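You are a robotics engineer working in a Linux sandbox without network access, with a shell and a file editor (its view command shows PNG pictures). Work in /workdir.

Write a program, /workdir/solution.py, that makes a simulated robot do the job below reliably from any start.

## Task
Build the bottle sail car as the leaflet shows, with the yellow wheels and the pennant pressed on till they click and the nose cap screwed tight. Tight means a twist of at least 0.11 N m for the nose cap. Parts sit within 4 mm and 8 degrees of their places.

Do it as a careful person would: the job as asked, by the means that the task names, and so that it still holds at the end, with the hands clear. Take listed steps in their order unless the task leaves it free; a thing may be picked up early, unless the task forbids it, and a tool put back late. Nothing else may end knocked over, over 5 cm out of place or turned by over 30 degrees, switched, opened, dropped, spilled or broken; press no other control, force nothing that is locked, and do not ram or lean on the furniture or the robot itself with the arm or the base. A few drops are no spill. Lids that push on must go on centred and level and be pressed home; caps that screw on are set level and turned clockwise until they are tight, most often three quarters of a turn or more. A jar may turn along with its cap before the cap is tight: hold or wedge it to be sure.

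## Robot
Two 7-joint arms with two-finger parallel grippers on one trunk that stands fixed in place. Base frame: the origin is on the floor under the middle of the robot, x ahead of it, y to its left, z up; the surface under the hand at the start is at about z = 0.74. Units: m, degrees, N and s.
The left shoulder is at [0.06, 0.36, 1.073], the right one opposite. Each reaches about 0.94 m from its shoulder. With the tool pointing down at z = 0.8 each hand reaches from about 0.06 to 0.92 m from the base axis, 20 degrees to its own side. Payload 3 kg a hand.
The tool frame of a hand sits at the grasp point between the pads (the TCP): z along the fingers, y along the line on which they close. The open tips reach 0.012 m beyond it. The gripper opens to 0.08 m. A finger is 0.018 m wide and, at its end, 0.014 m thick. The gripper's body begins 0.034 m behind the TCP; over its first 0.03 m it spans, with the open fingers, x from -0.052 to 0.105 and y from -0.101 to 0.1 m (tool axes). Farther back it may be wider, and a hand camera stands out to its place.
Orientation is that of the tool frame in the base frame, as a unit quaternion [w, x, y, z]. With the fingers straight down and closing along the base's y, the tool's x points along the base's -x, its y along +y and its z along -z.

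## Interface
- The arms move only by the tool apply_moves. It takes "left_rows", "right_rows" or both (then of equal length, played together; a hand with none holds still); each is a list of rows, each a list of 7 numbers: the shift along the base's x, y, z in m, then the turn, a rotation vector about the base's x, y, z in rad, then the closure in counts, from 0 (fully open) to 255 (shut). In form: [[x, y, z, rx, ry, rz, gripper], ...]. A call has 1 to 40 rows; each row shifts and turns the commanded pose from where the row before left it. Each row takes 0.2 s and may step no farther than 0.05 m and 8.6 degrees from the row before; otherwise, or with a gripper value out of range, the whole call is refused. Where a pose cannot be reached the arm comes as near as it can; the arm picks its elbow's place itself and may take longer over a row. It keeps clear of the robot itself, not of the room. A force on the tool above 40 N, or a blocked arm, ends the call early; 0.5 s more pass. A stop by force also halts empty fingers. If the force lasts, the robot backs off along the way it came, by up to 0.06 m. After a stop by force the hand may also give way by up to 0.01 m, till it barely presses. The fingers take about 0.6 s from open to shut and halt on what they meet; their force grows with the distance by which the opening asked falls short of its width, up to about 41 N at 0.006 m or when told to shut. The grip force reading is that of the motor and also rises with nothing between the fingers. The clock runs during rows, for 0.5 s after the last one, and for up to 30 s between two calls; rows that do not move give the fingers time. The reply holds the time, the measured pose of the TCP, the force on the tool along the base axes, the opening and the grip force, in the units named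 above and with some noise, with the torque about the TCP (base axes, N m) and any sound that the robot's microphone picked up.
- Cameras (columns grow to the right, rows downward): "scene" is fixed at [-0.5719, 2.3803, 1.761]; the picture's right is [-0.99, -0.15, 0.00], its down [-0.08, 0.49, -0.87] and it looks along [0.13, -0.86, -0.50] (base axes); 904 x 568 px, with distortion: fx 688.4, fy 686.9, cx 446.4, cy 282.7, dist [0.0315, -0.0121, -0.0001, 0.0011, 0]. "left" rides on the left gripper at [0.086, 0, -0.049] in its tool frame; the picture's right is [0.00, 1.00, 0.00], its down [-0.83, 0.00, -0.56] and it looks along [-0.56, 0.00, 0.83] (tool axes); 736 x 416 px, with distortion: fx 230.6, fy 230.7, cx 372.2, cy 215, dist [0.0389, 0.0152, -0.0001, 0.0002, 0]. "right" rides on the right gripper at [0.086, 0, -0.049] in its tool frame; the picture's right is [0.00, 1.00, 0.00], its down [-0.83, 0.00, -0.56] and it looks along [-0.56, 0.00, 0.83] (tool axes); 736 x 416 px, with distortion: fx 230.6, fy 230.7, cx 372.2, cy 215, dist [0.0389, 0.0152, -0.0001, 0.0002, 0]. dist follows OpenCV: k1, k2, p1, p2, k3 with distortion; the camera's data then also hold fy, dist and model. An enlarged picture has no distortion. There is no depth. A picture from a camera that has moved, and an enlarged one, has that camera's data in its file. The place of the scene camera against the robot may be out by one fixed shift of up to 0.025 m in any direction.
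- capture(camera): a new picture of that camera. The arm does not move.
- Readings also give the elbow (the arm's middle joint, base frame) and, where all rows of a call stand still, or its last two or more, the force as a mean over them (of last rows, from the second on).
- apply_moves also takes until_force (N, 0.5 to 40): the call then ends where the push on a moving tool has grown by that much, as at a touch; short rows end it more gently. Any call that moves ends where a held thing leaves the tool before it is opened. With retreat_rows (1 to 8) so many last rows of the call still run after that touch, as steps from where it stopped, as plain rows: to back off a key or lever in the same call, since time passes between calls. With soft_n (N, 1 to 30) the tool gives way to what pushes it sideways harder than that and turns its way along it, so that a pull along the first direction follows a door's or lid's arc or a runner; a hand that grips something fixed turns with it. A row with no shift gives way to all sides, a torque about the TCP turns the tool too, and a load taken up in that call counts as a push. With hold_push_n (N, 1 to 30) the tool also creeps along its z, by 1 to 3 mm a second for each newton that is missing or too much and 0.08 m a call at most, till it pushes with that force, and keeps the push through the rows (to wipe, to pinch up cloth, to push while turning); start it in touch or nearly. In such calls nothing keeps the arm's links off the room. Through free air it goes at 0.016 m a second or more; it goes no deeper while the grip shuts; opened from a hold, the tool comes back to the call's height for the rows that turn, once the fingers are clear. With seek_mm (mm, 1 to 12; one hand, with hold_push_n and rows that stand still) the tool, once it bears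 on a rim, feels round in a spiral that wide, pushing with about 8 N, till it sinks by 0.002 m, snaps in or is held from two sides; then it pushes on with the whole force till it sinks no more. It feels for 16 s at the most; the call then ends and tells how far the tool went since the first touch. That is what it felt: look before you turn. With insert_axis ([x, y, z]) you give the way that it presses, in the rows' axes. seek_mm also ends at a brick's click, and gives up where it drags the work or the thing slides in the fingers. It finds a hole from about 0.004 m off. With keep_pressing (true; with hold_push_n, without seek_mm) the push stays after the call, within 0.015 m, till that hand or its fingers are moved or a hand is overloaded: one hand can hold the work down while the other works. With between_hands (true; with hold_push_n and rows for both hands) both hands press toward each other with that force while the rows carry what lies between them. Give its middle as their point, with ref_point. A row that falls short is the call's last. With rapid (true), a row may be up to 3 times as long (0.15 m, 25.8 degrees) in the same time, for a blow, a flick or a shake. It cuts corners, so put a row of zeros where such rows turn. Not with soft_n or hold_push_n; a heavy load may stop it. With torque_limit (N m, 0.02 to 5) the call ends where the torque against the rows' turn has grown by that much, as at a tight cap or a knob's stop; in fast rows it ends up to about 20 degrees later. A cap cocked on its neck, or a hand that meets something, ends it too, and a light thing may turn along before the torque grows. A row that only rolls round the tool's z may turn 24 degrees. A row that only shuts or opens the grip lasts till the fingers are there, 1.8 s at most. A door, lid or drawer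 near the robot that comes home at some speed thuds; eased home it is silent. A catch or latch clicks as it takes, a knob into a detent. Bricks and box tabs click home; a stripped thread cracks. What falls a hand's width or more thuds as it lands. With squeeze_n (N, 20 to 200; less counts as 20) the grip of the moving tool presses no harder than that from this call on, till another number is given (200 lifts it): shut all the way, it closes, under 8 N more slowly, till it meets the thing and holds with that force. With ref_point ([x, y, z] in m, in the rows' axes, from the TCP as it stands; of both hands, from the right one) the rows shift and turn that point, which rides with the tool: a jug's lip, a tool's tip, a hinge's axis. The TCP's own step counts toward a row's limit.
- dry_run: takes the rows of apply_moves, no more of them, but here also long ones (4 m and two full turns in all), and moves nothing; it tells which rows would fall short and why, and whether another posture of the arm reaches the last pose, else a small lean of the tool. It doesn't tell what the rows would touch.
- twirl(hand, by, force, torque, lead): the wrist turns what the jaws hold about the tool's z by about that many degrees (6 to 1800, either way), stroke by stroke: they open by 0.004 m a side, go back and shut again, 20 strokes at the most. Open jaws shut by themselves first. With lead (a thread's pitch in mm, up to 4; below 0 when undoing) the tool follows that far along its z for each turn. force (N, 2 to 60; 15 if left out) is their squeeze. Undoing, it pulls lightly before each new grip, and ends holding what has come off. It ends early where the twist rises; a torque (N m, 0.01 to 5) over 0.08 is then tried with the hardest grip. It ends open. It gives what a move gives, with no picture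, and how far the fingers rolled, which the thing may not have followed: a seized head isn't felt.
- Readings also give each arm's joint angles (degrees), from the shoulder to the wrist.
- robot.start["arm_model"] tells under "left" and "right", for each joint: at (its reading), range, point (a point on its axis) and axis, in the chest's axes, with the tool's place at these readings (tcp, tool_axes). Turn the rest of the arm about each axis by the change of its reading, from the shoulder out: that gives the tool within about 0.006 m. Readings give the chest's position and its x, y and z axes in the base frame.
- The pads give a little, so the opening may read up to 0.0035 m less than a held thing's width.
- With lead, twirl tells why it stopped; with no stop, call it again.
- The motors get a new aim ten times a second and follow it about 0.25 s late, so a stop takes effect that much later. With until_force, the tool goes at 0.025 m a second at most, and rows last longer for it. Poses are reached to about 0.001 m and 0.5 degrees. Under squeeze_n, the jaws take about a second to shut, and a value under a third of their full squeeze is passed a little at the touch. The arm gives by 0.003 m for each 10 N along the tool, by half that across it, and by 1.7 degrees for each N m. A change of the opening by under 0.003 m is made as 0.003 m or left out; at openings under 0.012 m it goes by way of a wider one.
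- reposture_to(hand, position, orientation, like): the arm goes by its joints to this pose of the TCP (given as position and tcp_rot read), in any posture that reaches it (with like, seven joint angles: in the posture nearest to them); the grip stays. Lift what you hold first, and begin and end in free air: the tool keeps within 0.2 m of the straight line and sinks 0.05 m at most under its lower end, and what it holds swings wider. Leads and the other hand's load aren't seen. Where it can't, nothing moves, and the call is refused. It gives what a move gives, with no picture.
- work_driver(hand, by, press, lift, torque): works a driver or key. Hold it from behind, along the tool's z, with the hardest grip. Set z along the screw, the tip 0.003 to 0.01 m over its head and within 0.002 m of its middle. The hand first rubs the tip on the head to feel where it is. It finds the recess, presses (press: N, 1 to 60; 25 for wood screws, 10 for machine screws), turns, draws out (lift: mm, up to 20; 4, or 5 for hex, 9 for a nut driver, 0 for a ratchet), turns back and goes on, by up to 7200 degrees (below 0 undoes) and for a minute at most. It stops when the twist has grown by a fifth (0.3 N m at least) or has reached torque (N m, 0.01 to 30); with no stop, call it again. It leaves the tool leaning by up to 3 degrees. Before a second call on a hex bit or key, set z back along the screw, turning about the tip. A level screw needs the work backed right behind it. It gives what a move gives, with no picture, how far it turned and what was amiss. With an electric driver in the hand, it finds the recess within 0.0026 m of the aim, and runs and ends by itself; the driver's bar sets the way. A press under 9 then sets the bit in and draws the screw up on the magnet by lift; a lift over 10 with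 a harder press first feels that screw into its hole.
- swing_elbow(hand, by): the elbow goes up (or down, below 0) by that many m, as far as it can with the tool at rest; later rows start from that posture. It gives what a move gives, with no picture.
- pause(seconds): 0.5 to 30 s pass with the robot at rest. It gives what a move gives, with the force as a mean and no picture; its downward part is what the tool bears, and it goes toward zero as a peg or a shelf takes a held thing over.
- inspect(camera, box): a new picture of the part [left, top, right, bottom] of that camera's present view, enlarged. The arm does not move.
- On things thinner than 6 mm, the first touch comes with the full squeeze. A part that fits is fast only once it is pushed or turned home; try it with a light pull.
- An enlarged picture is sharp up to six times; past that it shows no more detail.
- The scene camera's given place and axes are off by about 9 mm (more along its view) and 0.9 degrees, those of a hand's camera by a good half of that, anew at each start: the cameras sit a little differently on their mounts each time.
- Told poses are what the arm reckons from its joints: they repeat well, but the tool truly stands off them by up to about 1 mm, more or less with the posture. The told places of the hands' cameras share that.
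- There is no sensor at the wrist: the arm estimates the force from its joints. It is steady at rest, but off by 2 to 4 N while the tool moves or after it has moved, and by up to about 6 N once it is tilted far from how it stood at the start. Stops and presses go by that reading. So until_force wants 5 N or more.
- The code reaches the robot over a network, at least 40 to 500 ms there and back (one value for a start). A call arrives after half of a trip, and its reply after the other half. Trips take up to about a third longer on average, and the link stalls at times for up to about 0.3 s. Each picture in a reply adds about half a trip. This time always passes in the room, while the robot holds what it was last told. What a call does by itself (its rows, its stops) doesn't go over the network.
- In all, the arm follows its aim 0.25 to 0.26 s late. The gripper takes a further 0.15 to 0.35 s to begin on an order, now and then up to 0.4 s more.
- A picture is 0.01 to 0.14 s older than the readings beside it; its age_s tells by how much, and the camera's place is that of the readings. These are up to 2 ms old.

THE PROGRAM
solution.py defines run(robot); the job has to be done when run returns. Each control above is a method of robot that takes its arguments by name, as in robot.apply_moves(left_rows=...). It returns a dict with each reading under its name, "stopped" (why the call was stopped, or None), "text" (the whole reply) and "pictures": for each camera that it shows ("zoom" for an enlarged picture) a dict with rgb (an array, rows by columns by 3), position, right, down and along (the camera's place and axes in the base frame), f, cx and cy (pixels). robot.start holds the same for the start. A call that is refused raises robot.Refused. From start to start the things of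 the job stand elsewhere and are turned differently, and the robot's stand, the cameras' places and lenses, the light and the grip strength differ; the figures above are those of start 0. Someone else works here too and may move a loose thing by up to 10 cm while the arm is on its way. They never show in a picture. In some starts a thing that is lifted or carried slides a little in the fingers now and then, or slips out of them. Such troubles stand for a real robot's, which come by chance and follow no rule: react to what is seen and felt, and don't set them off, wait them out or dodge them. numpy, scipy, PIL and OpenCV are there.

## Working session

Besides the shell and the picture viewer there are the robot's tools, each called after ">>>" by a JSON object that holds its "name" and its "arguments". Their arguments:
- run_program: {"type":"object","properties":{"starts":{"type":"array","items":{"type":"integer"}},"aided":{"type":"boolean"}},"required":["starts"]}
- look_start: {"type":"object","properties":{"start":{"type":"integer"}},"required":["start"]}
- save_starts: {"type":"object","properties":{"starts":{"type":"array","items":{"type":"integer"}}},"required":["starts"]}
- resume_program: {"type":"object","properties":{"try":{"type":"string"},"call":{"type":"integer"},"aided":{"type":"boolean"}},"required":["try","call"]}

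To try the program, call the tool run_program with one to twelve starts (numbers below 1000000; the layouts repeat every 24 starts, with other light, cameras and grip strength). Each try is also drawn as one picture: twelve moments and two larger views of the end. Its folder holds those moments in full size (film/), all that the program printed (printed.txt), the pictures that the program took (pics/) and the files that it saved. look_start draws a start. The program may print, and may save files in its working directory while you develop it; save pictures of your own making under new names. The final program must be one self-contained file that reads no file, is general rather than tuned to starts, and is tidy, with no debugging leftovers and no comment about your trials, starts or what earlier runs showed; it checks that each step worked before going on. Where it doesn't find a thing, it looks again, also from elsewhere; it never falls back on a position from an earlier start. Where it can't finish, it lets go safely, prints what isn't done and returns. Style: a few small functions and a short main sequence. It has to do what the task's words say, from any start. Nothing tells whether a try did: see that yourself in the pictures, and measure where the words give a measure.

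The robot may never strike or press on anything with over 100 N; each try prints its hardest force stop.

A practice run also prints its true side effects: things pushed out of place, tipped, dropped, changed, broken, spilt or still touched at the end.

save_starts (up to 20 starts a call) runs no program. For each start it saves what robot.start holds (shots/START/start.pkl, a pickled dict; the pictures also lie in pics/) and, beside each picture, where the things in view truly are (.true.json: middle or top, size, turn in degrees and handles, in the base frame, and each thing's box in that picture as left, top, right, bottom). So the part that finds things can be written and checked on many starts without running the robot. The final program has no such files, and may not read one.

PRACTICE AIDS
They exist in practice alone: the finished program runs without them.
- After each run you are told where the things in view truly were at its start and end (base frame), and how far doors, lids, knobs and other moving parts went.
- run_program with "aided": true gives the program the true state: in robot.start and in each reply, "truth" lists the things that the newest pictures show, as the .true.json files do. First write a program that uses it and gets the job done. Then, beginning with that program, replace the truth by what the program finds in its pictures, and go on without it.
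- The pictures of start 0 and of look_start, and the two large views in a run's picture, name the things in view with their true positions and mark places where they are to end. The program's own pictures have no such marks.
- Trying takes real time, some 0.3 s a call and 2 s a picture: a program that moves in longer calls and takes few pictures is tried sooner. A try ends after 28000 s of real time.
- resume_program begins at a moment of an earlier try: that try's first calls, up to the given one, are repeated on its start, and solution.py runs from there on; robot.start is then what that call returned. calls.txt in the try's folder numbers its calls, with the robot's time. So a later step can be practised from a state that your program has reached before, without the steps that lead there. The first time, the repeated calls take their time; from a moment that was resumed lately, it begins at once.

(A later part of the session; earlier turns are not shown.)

```bash
cd /workdir && cat src/c_vision.py && cat src/d_arms.py
```

```text
# ---------------------------------------------------------------- seeing

# colour: hue, the hue's half range, least and greatest saturation
COLOURS = {"teal": (184, 20, 0.3, 2), "wood": (36, 17, 0.2, 0.62), "paper": (0, 999, -1, 0.17), "red": (0, 13, 0.4, 2),
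           "yellow": (48, 9, 0.56, 2), "pink": (329, 17, 0.33, 2), "purple": (272, 22, 0.25, 2),
           "orange": (22, 9, 0.6, 2), "blue": (216, 15, 0.32, 2), "white": (0, 999, -1, 0.17)}
TABLE_TINT = np.array([0.475, 0.5, 0.54])
SWELL = 0.25  # how much thicker or thinner than its model a thing may look


def likeness(rgb, colour):
    """How well pixels match a colour, from 0 to 1. "dark" and "bright" are judged along each row."""
    hue, saturation, value = cv2.split(cv2.cvtColor(rgb, cv2.COLOR_RGB2HSV))
    if colour in ("dark", "bright"):
        low, high = value.min(axis=1, keepdims=True), value.max(axis=1, keepdims=True)
        return (high - value if colour == "dark" else value - low) / (high - low + 0.03)
    if colour not in COLOURS:
        return np.full_like(value, 0.5)
    middle, half, least, greatest = COLOURS[colour]
    margins = [(half - np.abs((hue - middle + 180) % 360 - 180)) / 6, (saturation - least) / 0.1,
               (greatest - saturation) / 0.1, (value - 0.62) / 0.1 if colour == "paper" else (value - 0.07) / 0.04]
    return np.prod(np.clip(np.add(margins, 0.5), 0, 1), axis=0)


class View:
    """A picture without distortion, its camera, and the solids that may block the view."""

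    def __init__(self, picture, mount=np.eye(4), gains=np.ones(3), blockers=()):
        self.rgb = (picture["rgb"] * gains / 255).astype(np.float32)
        self.told = shift(*1000 * np.array(picture["position"]))
        self.told[:3, :3] = Rotation.from_matrix(
            np.c_[picture["right"], picture["down"], picture["along"]]).as_matrix()
        self.camera = self.mounted = self.told @ mount
        self.f, self.centre = picture["f"], np.array([picture["cx"], picture["cy"]])
        self.blockers = list(blockers)
        self.masks = {}

    def pixels(self, points):
        local = moved(inv(self.camera), points)
        return self.f * local[..., :2] / local[..., 2:].clip(min=5) + self.centre

    def scale(self, points):
        """Pixels to the mm at these points."""
        return self.f / moved(inv(self.camera), points)[..., 2].clip(min=5)

    def ray(self, pixel):
        return self.camera[:3, :3] @ np.r_[(np.array(pixel) - self.centre) / self.f, 1]

    def at_height(self, pixel, z):
        eye, ray = place_of(self.camera), self.ray(pixel)
        return eye + ray * (z - eye[2]) / min(ray[2], -1e-3)

    def within(self, pixels, border=0):
        return ((pixels > border) & (pixels < np.array(self.rgb.shape[1::-1]) - 1 - border)).all(axis=-1)

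    def mask(self, colour):
        if colour not in self.masks:
            self.masks[colour] = likeness(self.rgb, colour)
        return self.masks[colour]

    def sample(self, image, points):
        return cv2.remap(image, self.pixels(points).astype(np.float32), None, cv2.INTER_LINEAR)

    def paint(self, bodies, shrink, colour=None):
        """A shrunk picture that is 1 where the bodies would show, or where they would show a colour."""
        canvas = np.zeros(np.array(self.rgb.shape[:2]) // shrink, np.float32)
        shapes = [(moved(pose, solid.corners), solid.colour) for solid, pose in bodies if solid.colour != "crease"]
        for corners, own in sorted(shapes, key=lambda s: -np.linalg.norm(s[0].mean(axis=0) - place_of(self.camera))):
            hull = cv2.convexHull((16 * ((self.pixels(corners) + 0.5) / shrink - 0.5)).astype(np.int32))
            cv2.fillConvexPoly(canvas, hull, float(colour in (None, own)), shift=4)
        return canvas

    def hidden(self, points, bodies):
        """Which of the points lie behind one of the bodies, given as (solid, pose)."""
        hidden = np.zeros(len(points), bool)
        pixels = self.pixels(points)
        for solid, pose in bodies:
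            spread = self.pixels(moved(pose, solid.corners))
            near = ((pixels > spread.min(axis=0)) & (pixels < spread.max(axis=0))).all(axis=1) & ~hidden
            if near.any():
                back = inv(pose)
                hidden[near] = solid.hides(moved(back, place_of(self.camera)), moved(back, points[near]))
        return hidden


def outline(view, solid, pose):
    """Points on a solid's outline in a view (in its own frame), and the outward normals there."""
    pixels = view.pixels(moved(pose, solid.corners))
    ring = cv2.convexHull(pixels.astype(np.float32), returnPoints=False)[:, 0]
    ring = np.r_[ring, ring[0]]
    sides = np.diff(pixels[ring], axis=0)
    lengths = np.linalg.norm(sides, axis=1) + 1e-9
    ends = np.cumsum(lengths)
    along = np.linspace(0, ends[-1], int(np.clip(ends[-1] / 5, 12, 200)), endpoint=False) + 0.01
    side = np.searchsorted(ends, along).clip(max=len(ends) - 1)
    rest = ((ends[side] - along) / lengths[side])[:, None]
    points = solid.corners[ring[side]] * rest + solid.corners[ring[side + 1]] * (1 - rest)
    return points, sides[side][:, ::-1] * (1, -1) / lengths[side, None]


def find_edges(view, pixels, normals, colour, reach):
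    """The likeliest edge of that colour along each normal, within reach pixels: offset and strength."""
    stride = max(1.0, reach / 24)
    offsets = np.arange(-int(reach / stride) - 4, int(reach / stride) + 5) * stride
    grid = pixels[:, None] + offsets[:, None] * normals[:, None]
    tangents = normals[:, None, ::-1] * (1, -1)
    rows = sum(cv2.remap(view.rgb, (grid + k * tangents).astype(np.float32), None, cv2.INTER_LINEAR,
                         borderMode=cv2.BORDER_REPLICATE) for k in (-1.5, 0, 1.5)) / 3
    like, tone = likeness(rows, colour), np.sqrt(rows)
    slope = np.linalg.norm(tone[:, 5:-3] - tone[:, 3:-5], axis=2)
    inside = np.maximum(like[:, :-8], like[:, 2:-6])
    outside = np.minimum(like[:, 8:], like[:, 6:-2])
    strength = slope / (slope + 0.06) * (0.12 + inside) * (1.2 - outside) / 1.34
    if colour == "orange":  # the stars on the label have edges too
        strength *= 1 - 0.8 * np.maximum.accumulate(like[:, :7:-1], axis=1)[:, ::-1]
    peaks = (slope[:, 1:-1] >= slope[:, :-2]) & (slope[:, 1:-1] >= slope[:, 2:])
    offsets = offsets[5:-5]
    best = (strength[:, 1:-1] * peaks * np.exp(-0.7 * (offsets / reach) ** 2)).argmax(axis=1)
    index = np.arange(len(best))
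    before, peak, after = (slope[index, best + k] for k in range(3))
    fraction = np.clip(0.5 * (after - before) / (2 * peak - before - after + 1e-6), -0.5, 0.5)
    return offsets[best] + fraction * stride, strength[index, best + 1] * peaks[index, best]


class Match:
    """The visible outline of a thing in a view, paired with the edges found within reach (mm) of it."""

    def __init__(self, view, thing, reach, bodies):
        solids, pose = [solid for solid in thing.kind.shape if solid.colour], thing.pose
        if thing.kind is BOTTLE and isinstance(thing.carrier, Hand):  # seen so close, its clear ends mislead
            solids = solids[:1]
        points, normals = zip(*(outline(view, solid, pose) for solid in solids))
        colours = np.repeat([solid.colour for solid in solids], [len(p) for p in points])
        points, normals = np.vstack(points), np.vstack(normals)
        world = moved(pose, points)
        seen = view.within(view.pixels(world), 6)
        if seen.any():
            seen[seen] = ~view.hidden(world[seen], view.blockers + bodies)
        self.view, self.thing = view, thing
        self.points, self.normals, self.colours = points[seen], normals[seen], colours[seen]
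        self.scale = float(np.median(view.scale(world)))
        pixels = view.pixels(world[seen])
        self.offsets, self.strengths = np.zeros((2, len(pixels)))
        for colour in set(self.colours):
            some = self.colours == colour
            self.offsets[some], self.strengths[some] = find_edges(
                view, pixels[some], self.normals[some], colour, max(3.0, reach * self.scale))
        self.found = pixels + self.offsets[:, None] * self.normals
        self.slack = max(0.5, 0.2 * self.scale, 0.3 * reach * self.scale)
        self.weights = 120 * self.strengths / max(len(pixels), 60)

    def misses(self, swell):
        """How far the outline, swollen by so many mm, now lies from the edges, in units of the slack."""
        away = self.view.pixels(moved(self.thing.pose, self.points)) - self.found
        return ((away * self.normals).sum(axis=1) + swell * self.scale) / self.slack

    def support(self):
        """How much of the outline lies right on an edge, strong edges counting most."""
        near = np.exp(-(self.offsets / self.slack) ** 2 / 4)
        return (self.strengths ** 0.5 * near).sum() / max(len(near), 60)

    def hits(self, colour=None):
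        """For each point of the outline, or of its part in one colour: does it lie on an edge?"""
        on_edge = (np.abs(self.offsets) < max(1.2, 0.6 * self.scale)) & (self.strengths > 0.2)
        some = self.colours == colour
        return on_edge[some] if some.sum() >= 12 else on_edge


def shows(view, thing, scene, share=0.55):
    """Tells whether enough of a thing's outline, and of its part in the main colour, lies on edges in a view."""
    match = Match(view, thing, 1, [body for each in {thing, *scene} for body in each.bodies()])
    hits = match.hits(thing.kind.colour)
    return len(hits) >= 10 and hits.mean() > share and match.hits().mean() > share - 0.2


def share_of(hits):
    """The share of hits, made smaller where there are few points."""
    return hits.sum() / (len(hits) + 5)


def robust_step(misses, slopes, weights, guess):
    """The change of a guess that cuts the misses most; far ones count for little and the guess is kept small."""
    step = np.zeros_like(guess)
    for softness in np.geomspace(9, 1, 15):
        trust = slopes.T * weights / (1 + (misses + slopes @ step) ** 2 / softness)
        step = -np.linalg.solve(trust @ slopes + np.eye(len(guess)), trust @ misses + guess)
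    return step


def fit(doubts, views, scene, reaches, loose, play, wider=None):
    """Moves things to where they fit the views best. Tells the support, and for each thing its hits.

    doubts gives for each thing a frame, and by how much it may be off along and about that frame's axes.
    Edges are sought within each of the reaches in turn, and then, if the first thing fits poorly, with a wider
    doubt for it; a later search has to do clearly better to count.
    The cameras of the loose views may all be off by one same motion, of about the size of play.
    """
    starts = [(thing, thing.offset, thing.offset @ inv(thing.pose) @ about) for thing, (about, _) in doubts.items()]

    def misses(guess, sizes, matches=()):
        motions, swells = guess.reshape(-1, 7)[:, :6] * sizes, dict(zip(doubts, SWELL * guess[6::7]))
        for (thing, offset, about), motion in zip(starts, motions):
            thing.offset = about @ screw(motion) @ inv(about) @ offset
        for view in loose:
            view.camera = view.mounted @ screw(motions[-1])
        return np.concatenate([[]] + [match.misses(swells[match.thing]) for match in matches])

    def search(reach, sizes):
        guess = np.zeros(7 * len(sizes))
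        for share in (1, 1, 0.6, 0.35, 0.2, 0.1, 0):
            misses(guess, sizes)
            bodies = [body for thing in {*scene, *doubts} for body in thing.bodies()]
            matches = [Match(view, thing, max(1.0, reach * share), bodies) for view in views for thing in doubts]
            if share:
                now, weights = misses(guess, sizes, matches), np.concatenate([match.weights for match in matches])
                slopes = [misses(guess + nudge, sizes, matches) - now for nudge in 0.01 * np.eye(len(guess))]
                guess = guess + robust_step(now, np.array(slopes).T / 0.01, weights, guess)
        hits = [max((np.concatenate([match.hits(colour) for match in matches if match.thing is thing])
                     for colour in (thing.kind.colour, None)), key=share_of) for thing in doubts]
        return sum(match.support() for match in matches), hits, guess, sizes

    best, sizes = None, [size for _, size in doubts.values()] + [play] * bool(loose)
    for first, bar in ((sizes[0], 1.08), (wider, 1.12)):
        if best is None or wider is not None and share_of(best[1][0]) < 0.82:
            for reach in reaches:
                found = search(reach, np.array([first] + sizes[1:]))
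                best = found if best is None or found[0] > bar * best[0] else best
    misses(*best[2:])
    return best[:2]


# ---------------------------------------------------------------- arms

class Kinematics:
    """An arm's joints, for many postures at once."""
    EASY = np.array([15.0, 15, 5, 110, 0, 55, -45])

    def __init__(self, model, chest):
        self.zero = np.array(model["at"])
        self.low, self.high = np.array(model["range"]).T
        self.low[3] = 30
        self.points = moved(chest, 1000 * np.array(model["point"]))
        self.axes = np.array([unit(chest[:3, :3] @ axis) for axis in model["axis"]])
        self.twists = np.zeros((7, 4, 4))
        self.twists[:, :3, :3] = np.cross(np.eye(3), self.axes[:, None])
        self.twists[:, :3, 3] = np.cross(self.points, self.axes)
        tool = shift(*1000 * np.array(model["tcp"]))
        tool[:3, :3] = Rotation.from_matrix(np.array(model["tool_axes"]).T).as_matrix()
        self.tool = chest @ tool

    def forward(self, postures):
        """The tool poses, and every joint's point and axis."""
        angles = np.radians(postures - self.zero)[..., None, None]
        chain = np.eye(4) + np.sin(angles) * self.twists + (1 - np.cos(angles)) * (self.twists @ self.twists)
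        for joint in range(1, 7):
            chain[:, joint] = chain[:, joint - 1] @ chain[:, joint]
        joints = chain[..., :3, :3] @ np.stack([self.points, self.axes], axis=-1)
        return chain[:, 6] @ self.tool, joints[..., 0] + place_of(chain), joints[..., 1]

    def elbow(self, posture):
        return self.forward(posture[None])[1][0, 3]

    def improve(self, postures, goals, pull=0):
        """Postures nearer to some tool poses by the least motion, and their misses. Pull draws them to an easy one."""
        tools, points, axes = self.forward(postures)
        twist = Rotation.from_matrix(goals[:, :3, :3] @ tools[:, :3, :3].transpose(0, 2, 1)).as_rotvec()
        error = np.hstack([(place_of(goals) - place_of(tools)) / 300, twist])[..., None]
        rates = np.concatenate([np.cross(axes, place_of(tools)[:, None] - points) / 300, axes], axis=2)
        back = rates @ np.linalg.inv(rates.transpose(0, 2, 1) @ rates + 0.004 * np.eye(6))
        ease = np.radians((self.EASY - postures) * (0, 0, 0.3, 0, 0.15, 0, 0) * pull)[..., None]
        change = np.degrees(ease + back @ (error - rates.transpose(0, 2, 1) @ ease))[..., 0]
        postures = postures + change / np.maximum(1, np.abs(change).max(axis=1, keepdims=True) / 25)
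        postures[:, :6] = postures[:, :6].clip(self.low[:6], self.high[:6])
        return postures, np.linalg.norm(error[..., 0], axis=1)

    def track(self, posture, tools):
        """The postures that the robot goes through when it follows some tool poses."""
        for tool in tools:
            for _ in range(2):
                posture = self.improve(posture[None], tool[None])[0][0]
            yield posture

    def near(self, posture, goals):
        """The postures for some tool poses near that of a posture; none if one of them is out of reach."""
        postures = np.tile(posture, (len(goals), 1))
        for _ in range(5):
            postures, misses = self.improve(postures, np.array(goals))
        room = np.minimum(postures - self.low, self.high - postures)
        return list(postures) if misses.max() < 0.005 and room.min() > 3.5 else []

    def solve(self, goals, spare=7):
        """Easy postures for tool poses, and the strain of each: infinite where a joint has too little to spare."""
        goals = np.reshape(goals, (-1, 4, 4))
        postures = np.tile(self.EASY, (len(goals), 1))
        own = self.forward(postures[:1])[0][0, :3, :3].T @ goals[:, :3, :3]
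        sense = np.sign(self.axes[6] @ self.tool[:3, 2])
        postures[:, 6] += sense * np.degrees(np.arctan2(own[:, 1, 0] - own[:, 0, 1], own[:, 0, 0] + own[:, 1, 1]))
        for iteration in range(18):
            postures, misses = self.improve(postures, goals, iteration < 12)
        postures[:, 6] = (postures[:, 6] - self.EASY[6] + 180) % 360 + self.EASY[6] - 180
        room = np.minimum(postures - self.low, self.high - postures)
        strain = (np.clip(1 - room / 40, 0, 1) ** 2).sum(axis=1) + 0.3 * (postures[:, 4] / 90) ** 2
        strain += np.clip(1 - np.abs(postures[:, 5]) / 20, 0, 1)  # a straight wrist turns unpredictably
        reached = (misses < 0.005) & (room > spare).all(axis=1)
        return postures, np.where(reached, strain, np.inf)


LENS = shift(86, 0, -49) @ turn(y=-34.2) @ turn(z=90)
UNTRUED, TRUED = np.array([[6, 6, 12, 0.7, 0.7, 0.7], [2, 2, 2, 0.25, 0.25, 0.25]])  # how far a camera may be off
SAG = 14  # how far an elbow may sink before it is raised again; left alone it strays out sideways
HAND_BODY = [box((-22, 22), (-104, 104), (-107, -33)), box((-56, -20), (-21, 21), (-82, -40)),
             box((20, 110), (-16, 16), (-84, -43)), rod(52, -260, -107, sides=8)]


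@functools.lru_cache(None)
def fingers(width):
    """The fingers' solids at an opening, in the tool frame."""
    tip, shank = ((0, 12), (13, 12), (0, -8), (15, -8)), ((1, -8), (15, -8), (10, -34), (27, -34))
    return [Solid([(x, side * (width / 2 + y), z) for x in (-9, 9) for y, z in profile])
            for profile in (tip, shank) for side in (-1, 1)]


class Hand:
    """One arm with its gripper and its camera."""

    def __init__(self, cell, side):
        self.cell, self.side, self.outward = cell, side, 1 if side == "left" else -1
        chest = shift(*1000 * np.array(cell.reply["chest position"]))
        self.arm = Kinematics(cell.robot.start["arm_model"][side], chest)
        self.closure, self.gripping, self.way_back, self.shunned = 0, False, None, []
        self.gains, self.mount, self.play = np.ones(3), np.eye(4), UNTRUED
        self.read()

    def read(self):
        reply, side = self.cell.reply, self.side
        self.pose = shift(*1000 * np.array(reply[side + "_position"]))
        self.pose[:3, :3] = Rotation.from_quat(np.roll(reply[side + "_tcp_rot"], -1)).as_matrix()
        self.posture = np.array(reply[side + "_joint angles"])
        self.width = 1000 * reply[side + "_width"]
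        self.force, self.torque = np.array(reply[side + "_ft_force"]), np.array(reply[side + "_torque"])

    @property
    def other(self):
        return next(hand for hand in self.cell.hands if hand is not self)

    @property
    def load(self):
        return [thing for thing in self.cell.things if thing.rides(self)]

    @property
    def held(self):
        return next((thing for thing in self.cell.things if thing.carrier is self), None)

    @property
    def eye(self):
        return place_of(self.pose @ LENS)

    def sees(self, point):
        x, y, z = moved(inv(self.pose @ LENS), point)
        return abs(x) < 1.45 * z and abs(y) < 0.82 * z

    def rows(self, poses):
        poses = [self.pose] + list(poses)
        return [[*map(float, step_between(a, b) * np.repeat([1e-3, np.pi / 180], 3)), self.closure]
                for a, b in zip(poses, poses[1:])]

    def can_follow(self, poses):
        """Asks the robot whether the arm would get through some poses."""
        rows = self.rows(poses[::-int(np.ceil(len(poses) / 40))][::-1])
        return "fall short" not in self.cell.ask("dry_run", **{self.side + "_rows": rows})["text"]

    def follow(self, poses, **options):
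        """Moves through poses, one to a row. Returns why it was stopped, if it was."""
        rows = self.rows(poses)
        for first in range(0, len(rows), 40):
            self.cell.call("apply_moves", **{self.side + "_rows": rows[first:first + 40]}, **options)
            if self.cell.reply["stopped"]:
                return self.cell.reply["stopped"]
        return None

    def go(self, goal, length=20.0, angle=5.0, **options):
        return self.follow(line(self.pose, goal, length, angle), **options)

    def sag(self, posture, tool):
        """How much lower the elbow is in a posture than in the easy one for that tool pose."""
        return self.arm.elbow(self.arm.solve(tool)[0][0])[2] - self.arm.elbow(posture)[2]

    def raise_elbow(self):
        if (sag := self.sag(self.posture, self.pose)) > SAG / 2:
            self.cell.call("swing_elbow", hand=self.side, by=float(sag) / 1000)

    def set_jaws(self, width, **options):
        self.closure, self.gripping = int(np.clip(round(255 * (1 - width / 80)), 0, 255)), False
        self.follow([self.pose], **options)

    def pinch(self, kind, width):
        """Shuts the jaws, gently on parts that would squash. Tells whether they met something of about that width."""
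        self.set_jaws(11.6 * (kind is SAIL), squeeze_n=20 if kind is BOTTLE else 200)
        self.gripping = True
        return 0.55 * width < self.width + 1 < width + 4

    def view(self, points=None, margin=12):
        """A picture of all that the camera sees, or an enlarged one of some points with a margin round them."""
        size = np.array([736, 416])
        window = np.r_[0, 0, size]
        if points is not None:
            local = moved(inv(self.pose @ LENS @ self.mount), np.atleast_2d(points))
            local = np.vstack([local + margin * step for step in (X, -X, Y, -Y)])
            flat = local[:, :2] / local[:, 2:].clip(min=10)
            pixels = (230 * flat * (1 + 0.04 * (flat ** 2).sum(axis=1, keepdims=True)) + size / 2).clip(0, size)
            half = size / 2 * max(1 / 6, *np.ptp(pixels, axis=0) / size)
            middle = ((pixels.min(axis=0) + pixels.max(axis=0)) / 2).clip(half, size - half)
            window = np.r_[middle - half, middle + half]
        picture = self.cell.ask("inspect", camera=self.side, box=[int(round(n)) for n in window])["pictures"]["zoom"]
        blockers = [(solid, hand.pose) for hand in self.cell.hands for solid in fingers(round(hand.width))]
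        return View(picture, self.mount, self.gains, blockers + [(solid, self.other.pose) for solid in HAND_BODY])


class Cell:
    """The robot and the things that it knows of."""

    def __init__(self, robot):
        self.robot, self.reply = robot, robot.start
        self.parts = [Thing(kind, np.eye(4)) for kind in KIT]
        self.things, self.lost, self.built = [], list(self.parts), {"chassis": self.parts[KIT.index(CHASSIS)]}
        self.table, self.table_half, self.clicks, self.shunned, self.ready = np.eye(4), 2000.0, 0, [], False
        self.hands = self.left, self.right = Hand(self, "left"), Hand(self, "right")

    def ask(self, control, **arguments):
        try:
            return getattr(self.robot, control)(**arguments)
        except self.robot.Refused as refusal:
            raise Trouble(f"the robot refused {control}: {refusal}") from refusal

    def call(self, control, **arguments):
        """Makes a move and takes in the readings, the sounds and any slip."""
        self.reply = self.ask(control, **arguments)
        self.clicks += any(sound in (self.reply.get("heard") or "") for sound in ("snap", "click"))
        for hand in self.hands:
            hand.read()
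        stop = self.reply["stopped"] or ""
        for hand in self.hands:
            if hand.held and "left the tool" in stop and f"{hand.side} hand" in stop:
                self.lose(hand.held)
                raise Trouble(f"something slipped out of the {hand.side} hand")

    @property
    def car(self):
        return self.built["chassis"]

    @property
    def free_hands(self):
        return [hand for hand in self.hands if not hand.held]

    @property
    def next_seat(self):
        return next((seat for name, seat in SEATS.items() if name not in self.built), None)

    def seat_pose(self, seat):
        return self.built[seat.base].pose @ seat.pose

    def group(self, thing):
        """A thing and all that rides on it."""
        return [thing] + [other for other in self.parts if other.rides(thing)]

    def lose(self, thing):
        thing.ride(None)
        self.things = [other for other in self.things if other not in self.group(thing)]
        self.lost.append(thing)

    def note(self, thing):
        self.lost.remove(thing)
        self.things += self.group(thing)

    def all(self, kind):
        return [thing for thing in self.things if thing.kind is kind]

    def floor(self, points, margin=2):
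        """The height of the table or the parts board under points; the boards count a margin wider."""
        heights = np.full(np.shape(points)[:-1], TABLE)
        for board in self.all(BOARD):
            heights[(np.abs(moved(inv(board.pose), points)[..., :2]) - margin < (125, 120)).all(axis=-1)] = TABLE + 9
        return heights

    def inset(self, points):
        """How far points lie within the table's near edge, and within its ends."""
        local = moved(inv(self.table), points)
        return local[..., 0], self.table_half - np.abs(local[..., 1])
```

```bash
cd /workdir && cat src/i_assembly.py
```

```text
# ---------------------------------------------------------------- assembling

TIGHT = 0.2  # a twist, in N m, that is safely above that of a tight cap


def mouth_of(cell, seat):
    """Where a part first meets its seat."""
    return place_of(cell.seat_pose(seat)) + (seat.stroke + seat.kind.corners[:, 2].min()) * way_out(cell, seat)


def loose_parts(cell, kind):
    """The loose parts of a kind, the handiest first."""
    parts = [thing for thing in cell.all(kind) if thing not in cell.built.values()]
    if not parts:
        raise Trouble(f"no {kind.name} is in sight")
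    return sorted(parts, key=lambda part: (part.carrier is None, np.linalg.norm(part.middle - cell.car.middle)))


def seat_reaches(cell, part, seat, car_pose, spins=(0,)):
    """The ways in which the hands can bring a part to its seat when the car stands in a given pose."""
    motion = car_pose @ inv(cell.car.pose)
    pose, way = motion @ cell.seat_pose(seat), motion[:3, :3] @ way_out(cell, seat) * (seat.stroke + 15)
    if not seat.side:
        return [Reach(hand, part, pose @ turn(z=spin), 10, None, way, (), car_pose, cost=2 * bool(spin))
                for hand in cell.hands for spin in spins]
    hand, holding = getattr(cell, seat.side), car_pose @ seat.hold
    beside = hand.other if hand.other.held is cell.car else Stance(holding, hand.other.arm.solve(holding)[0][0], 60)
    return [Reach(hand, part, pose, 10, car_pose @ seat.tool, way, swings(seat, pose), car_pose, beside)]


def fetch_for(cell, seat, car_pose, spins=(0,)):
    part = loose_parts(cell, seat.kind)[0]
    return part, fetch(cell, part, lambda: seat_reaches(cell, part, seat, car_pose, spins))


def tool_at(plan, part, seat, out):
    """The tool's pose that has the part so far out of its seat."""
    cell = plan.hand.cell
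    return shift(*out * way_out(cell, seat)) @ tool_for(part, cell.seat_pose(seat), plan.end)


def sight(hand, part, seat):
    """Measures a part and what it goes onto. The other hand's camera helps, unless the bottle is in its way."""
    cell, base = hand.cell, hand.cell.built[seat.base]
    points = np.vstack([part.corners, mouth_of(cell, seat) + 35 * np.r_[np.eye(3), -np.eye(3)]])
    riders = [] if base is cell.car else cell.group(base)[1:]
    measure([hand] + [hand.other] * (part.kind is not CAP), [part] + family(base) + riders, points)


def stand_by(plan):
    """Brings a held part near its seat, ahead of the other hand."""
    travel(plan.hand, shift(*30 * plan.goal[:3, 2] + 20 * Z) @ plan.end)


def line_up(plan, part, seat):
    """Brings a held part to just before its seat. A seat near the table is come to from a little above."""
    hand, cell = plan.hand, plan.hand.cell
    travel(hand, shift(z=12 * bool(seat.side)) @ tool_at(plan, part, seat, seat.stroke + 15))
    if seat.hold is None:
        take_vantage(hand.other, mouth_of(cell, seat) + 7 * Z, 280, avoid=[hand.eye], elevations=(5, 20, 35),
                     targets=[part, cell.built[seat.base]])
    sight(hand, part, seat)
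    home, near, far = (tool_at(plan, part, seat, out) for out in (0, seat.stroke + 4, seat.stroke + 15))
    if min(Room(hand, hand.width, hand.other).at(tool, hand.posture) for tool in (home, near)) < -4:
        raise Trouble(f"the {part.kind.name} has slid too far in the fingers")
    hand.way_back = far
    hand.go(near, 4, 2)
    sight(hand, part, seat)


def slide_in(plan, part, seat, short=0.0):
    """Slides a lined-up part in, up to short of home. If it meets the rim, it is tried again a little aside."""
    hand, cell = plan.hand, plan.hand.cell
    across = swung(np.eye(4), Z, way_out(cell, seat))[:3, :2]
    for aside in ((0, 0), (0, 0), (1, 0), (-1, 0), (0, 1), (0, -1)):
        before, inside = (shift(*across @ aside) @ tool_at(plan, part, seat, seat.stroke + out) for out in (2.5, -7))
        hand.follow([before] + line(before, inside, 1.2), until_force=6)
        for attempt in range(4):
            sight(hand, part, seat)
            out, off = standing(cell, part, seat)
            log("stands", out, off)
            if attempt and out < short + 2.2 and off < 3:
                return
            if attempt == 3 or out > seat.stroke - 2.2 or off > 2.5:
                break
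            hand.go(tool_at(plan, part, seat, short - 0.5), 4, until_force=7 + 1.5 * attempt)
        hand.go(tool_at(plan, part, seat, seat.stroke + 4), 4, 2)
        sight(hand, part, seat)
    hand.shunned.append(plan.end)
    raise Trouble(f"the {part.kind.name} does not go in")


def leave(hand, part, name):
    """Lets go of a part in its seat."""
    cell, seat = hand.cell, SEATS[name]
    part.ride(cell.built[seat.base])
    part.offset, cell.built[name] = seat.pose, part
    let_go(hand, 10)


def push(plan, part, seat, limit):
    """Pushes a lined-up part on, bit by bit, till it clicks or the force is at the limit. Tells the arms' give."""
    hand, cell = plan.hand, plan.hand.cell
    way, idle, clicks = way_out(cell, seat), hand.force, cell.clicks
    start, pushed = standing(cell, part, seat)[0], 0
    while cell.clicks == clicks and (hand.force - idle) @ way < limit and pushed < start + 3 + 1.3 * limit:
        step = 3 if limit > 20 and (hand.force - idle) @ way < 10 else 1.5
        pushed += step
        hand.follow([shift(*-step * way) @ hand.pose] * 3)
        log("push", pushed, "out %.1f off %.1f" % standing(cell, part, seat), "F %.1f" % ((hand.force - idle) @ way), hand.force - idle, hand.other.force)
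    return pushed - start + standing(cell, part, seat)[0]


def press_on(plan, part, name):
    """Presses a lined-up part on till it clicks, and lets go of it."""
    hand, cell, seat = plan.hand, plan.hand.cell, SEATS[name]
    clicks, give = cell.clicks, push(plan, part, seat, 33)
    hand.follow([shift(*give * way_out(cell, seat)) @ hand.pose] * 3)
    state(hand, "eased")
    if cell.clicks == clicks:
        raise Trouble(f"the {name} did not click")
    leave(hand, part, name)


def lay_ready(cell, axle, seat, car_pose, area):
    """Sees to it that an axle lies where the left hand alone can take it straight to its seat."""
    ends, side = seat_reaches(cell, axle, seat, car_pose), car_pose[1, 3] + 120
    if axle.middle[1] < side or not plan_grip(starts_for(cell, axle), ends).hand:
        spots = (spot for _, spot in stops_for(cell, axle, AXLE.stops[:1], near=(600, side + 250), keep_out=area)
                 if spot[1, 3] > side + 30 and plan_grip([Reach(cell.left, axle, spot)], ends).hand)
        move(cell, axle, list(itertools.islice(spots, 6)))


def fit_axles(cell, name):
    """The right hand holds the chassis just above the table while the left one slides the axles in."""
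    car, (place, area) = cell.car, make_room(cell, AXLES + WHEELS, 180)
    raised, names = shift(z=15) @ place, AXLES[AXLES.index(name):]

    def wanted():
        return [Reach(cell.right, car, raised, like=raised @ BY_POSTS, motions=[place @ TIPPED @ inv(raised)])]

    holding = inv(raised) @ prepare(cell, car, wanted).end
    for axle, name in zip(loose_parts(cell, AXLE), names):
        if not axle.carrier and not car.carrier:
            lay_ready(cell, axle, SEATS[name]._replace(hold=holding), raised, area)
    carry = fetch(cell, car, wanted)
    travel(cell.right, raised @ inv(car.offset))
    for name in names:
        axle, plan = fetch_for(cell, SEATS[name], car.pose)
        line_up(plan, axle, SEATS[name])
        slide_in(plan, axle, SEATS[name])
        leave(cell.left, axle, name)
    park(cell.left)
    put(carry._replace(goal=settled(cell, car, place)), car)


def levelled(car):
    """The car's pose when it is tipped up level about its red wheels and clear of the table."""
    pose = swung(car.pose, Z, Z, moved(car.pose, (0, -30.5, -21)))
    return shift(z=TABLE + 24 - pose[2, 3]) @ pose


def fit_wheel(cell, name):
    """The left hand holds an axle level by its red wheel while the right one presses a yellow wheel on."""
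    car, seat, holder = cell.car, SEATS[name], cell.left
    station(cell, WHEELS, 180)
    wheel, plan = fetch_for(cell, seat, levelled(car))
    stand_by(plan)
    hold(holder, cell.built[seat.base], seat.hold, plan, levelled(car) @ inv(car.pose))
    car.ride(holder)
    holder.go(levelled(car) @ inv(car.offset), 3, 2)
    measure([holder], family(cell.built[seat.base]))
    line_up(plan, wheel, seat)
    plan.hand.follow([tool_at(plan, wheel, seat, seat.stroke + 2)] * 3)
    press_on(plan, wheel, name)
    park(plan.hand)
    holder.go(shift(z=TABLE + 21 - cell.seat_pose(seat)[2, 3]) @ holder.pose)
    let_go(holder)


def screw_tight(hand, cap, seat):
    """Turns the cap clockwise till the last five strokes have on average ended tight. Tells whether they did.

    The twist of a stroke is what the two hands feel go when the jaws open.
    """
    holder, axis, start, twists = hand.other, hand.cell.seat_pose(seat), hand.pose, []
    out = max(0, standing(hand.cell, cap, seat)[0] - 0.5)
    while True:
        stop = hand.follow([axis @ shift(z=-0.6) @ turn(z=-angle) @ inv(axis) @ hand.pose
                            for angle in range(0, STROKE + 1, 5)], torque_limit=0.4)
        strain = hand.torque - holder.torque
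        hand.set_jaws(40)
        twists.append(0.4 if "torque" in (stop or "") else (strain - hand.torque + holder.torque) @ axis[:3, 2] / 2)
        log("stroke", len(twists), "%.2f" % twists[-1], stop or "")
        hand.go(shift(*-min(0.3 * len(twists), out) * axis[:3, 2]) @ start, 20, 7)
        tight = sum(twists[-5:]) / 5 > TIGHT
        if tight or len(twists) == 32:
            return tight
        if not hand.pinch(CAP, 32):
            hand.cell.lose(cap)
            raise Trouble("the cap has come off")


def start_cap(cell, cap, seat):
    """Gets the cap onto the neck and into the left hand, ready for a stroke, and the bottle into the right one."""
    hand, bottle = cell.left, cell.built["bottle"]
    if cap.carrier is bottle:
        hold(cell.right, bottle, seat.hold)
        hold(hand, cap, inv(cell.car.pose) @ swings(seat, cell.seat_pose(seat))[0] @ cell.car.pose @ seat.tool)
        return
    _, plan = fetch_for(cell, seat, cell.car.pose)
    stand_by(plan)
    hold(cell.right, bottle, seat.hold, plan)
    plan = plan._replace(end=swings(seat, cell.seat_pose(seat))[0] @ plan.end)
    line_up(plan, cap, seat)
    slide_in(plan, cap, seat, 5.5)
    push(plan, cap, seat, 4)
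    sight(hand, cap, seat)
    log("cap stands", standing(cell, cap, seat))
    cap.ride(bottle)


def fit_cap(cell, name):
    """The right hand holds the bottle while the left one screws the cap on."""
    seat, hand, cap = SEATS[name], cell.left, loose_parts(cell, CAP)[0]
    station(cell, [name], -90)
    start_cap(cell, cap, seat)
    tight = screw_tight(hand, cap, seat)
    cap.offset = shift(z=1) @ seat.pose
    measure([hand], family(cap))
    log("cap ends", standing(cell, cap, seat), six(cap.offset))
    if standing(cell, cap, seat)[0] > 2.8:
        hand.pinch(CAP, 32)
        cap.ride(hand)
        hand.way_back = shift(*25 * way_out(cell, seat)) @ hand.pose
        raise Trouble("the cap does not screw down")
    if not tight:
        print("The cap is screwed down, but it may not be tight.")
    leave(hand, cap, name)
    let_go(cell.right)


def fit_from_above(cell, name):
    """Lowers a part into its seat while the other hand's camera watches.

    A part for the mast that can't be brought pointing aft is set on it pointing elsewhere, and taken anew from there.
    """
    seat, short = SEATS[name], 3 * (name == "pennant")
    if name == "bottle" or shyness(stand_of(cell.car), cell.shunned):
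        station(cell, ["cap"], -90)
    part, plan = fetch_for(cell, seat, cell.car.pose, range(0, 360, 30) if seat.base == "mast" else (0,))
    if gap_between(plan.goal, cell.seat_pose(seat))[1] > 15 and not part.kind.spins:
        loosely = seat._replace(pose=inv(cell.built["mast"].pose) @ plan.goal)
        line_up(plan, part, loosely)
        slide_in(plan, part, loosely, short)
        part.ride(cell.built["mast"])
        let_go(plan.hand, 10)
        part, plan = fetch_for(cell, seat, cell.car.pose)
    line_up(plan, part, seat)
    slide_in(plan, part, seat, short)
    if short:
        press_on(plan, part, name)
    else:
        leave(plan.hand, part, name)


def set_right(cell, name):
    """Takes hold of a part that has shifted or turned in its seat, and moves it back."""
    part, seat = cell.built[name], SEATS[name]
    plan = plan_grip(*([Reach(hand, part, pose, 10, way=0 * Z) for hand in cell.hands]
                       for pose in (part.pose, cell.seat_pose(seat))))
    if not plan.hand:
        raise Trouble(f"the {name} can't be set right")
    if grasp(plan, part):
        hand, lift = plan.hand, shift(z=1.5 * (name == "sail"))  # off its collar, or the mast would turn along
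        goal = spun_like(part.kind, cell.seat_pose(seat), part.pose) @ inv(part.pose) @ hand.pose
        hand.follow([lift @ pose for pose in [hand.pose] * 2 + line(hand.pose, goal, 2, 3)] + [goal] * 3)
        part.offset = seat.pose
        let_go(hand, 10)


def check_over(cell):
    """Looks the built car over from two sides, and sets right what is askew."""
    for _ in range(6):
        survey(cell)
        parts = cell.group(cell.car)
        for hand in cell.hands:
            take_vantage(hand, cell.car.middle + 60 * Z, 330, avoid=[hand.other.eye], targets=parts)
        measure(cell.hands, parts, np.vstack([part.corners for part in parts]))
        for name in cell.built: name in SEATS and log("FINAL", name, misfit(cell.built[name], cell.seat_pose(SEATS[name])))
        askew = [name for name in ("bottle", "fin", "pennant", "sail")
                 if name in cell.built and max(misfit(cell.built[name], cell.seat_pose(SEATS[name])) / (3, 4)) > 1]
        if not askew:
            return
        set_right(cell, askew[0])
    raise Trouble(f"the {askew[0]} stays askew")
```

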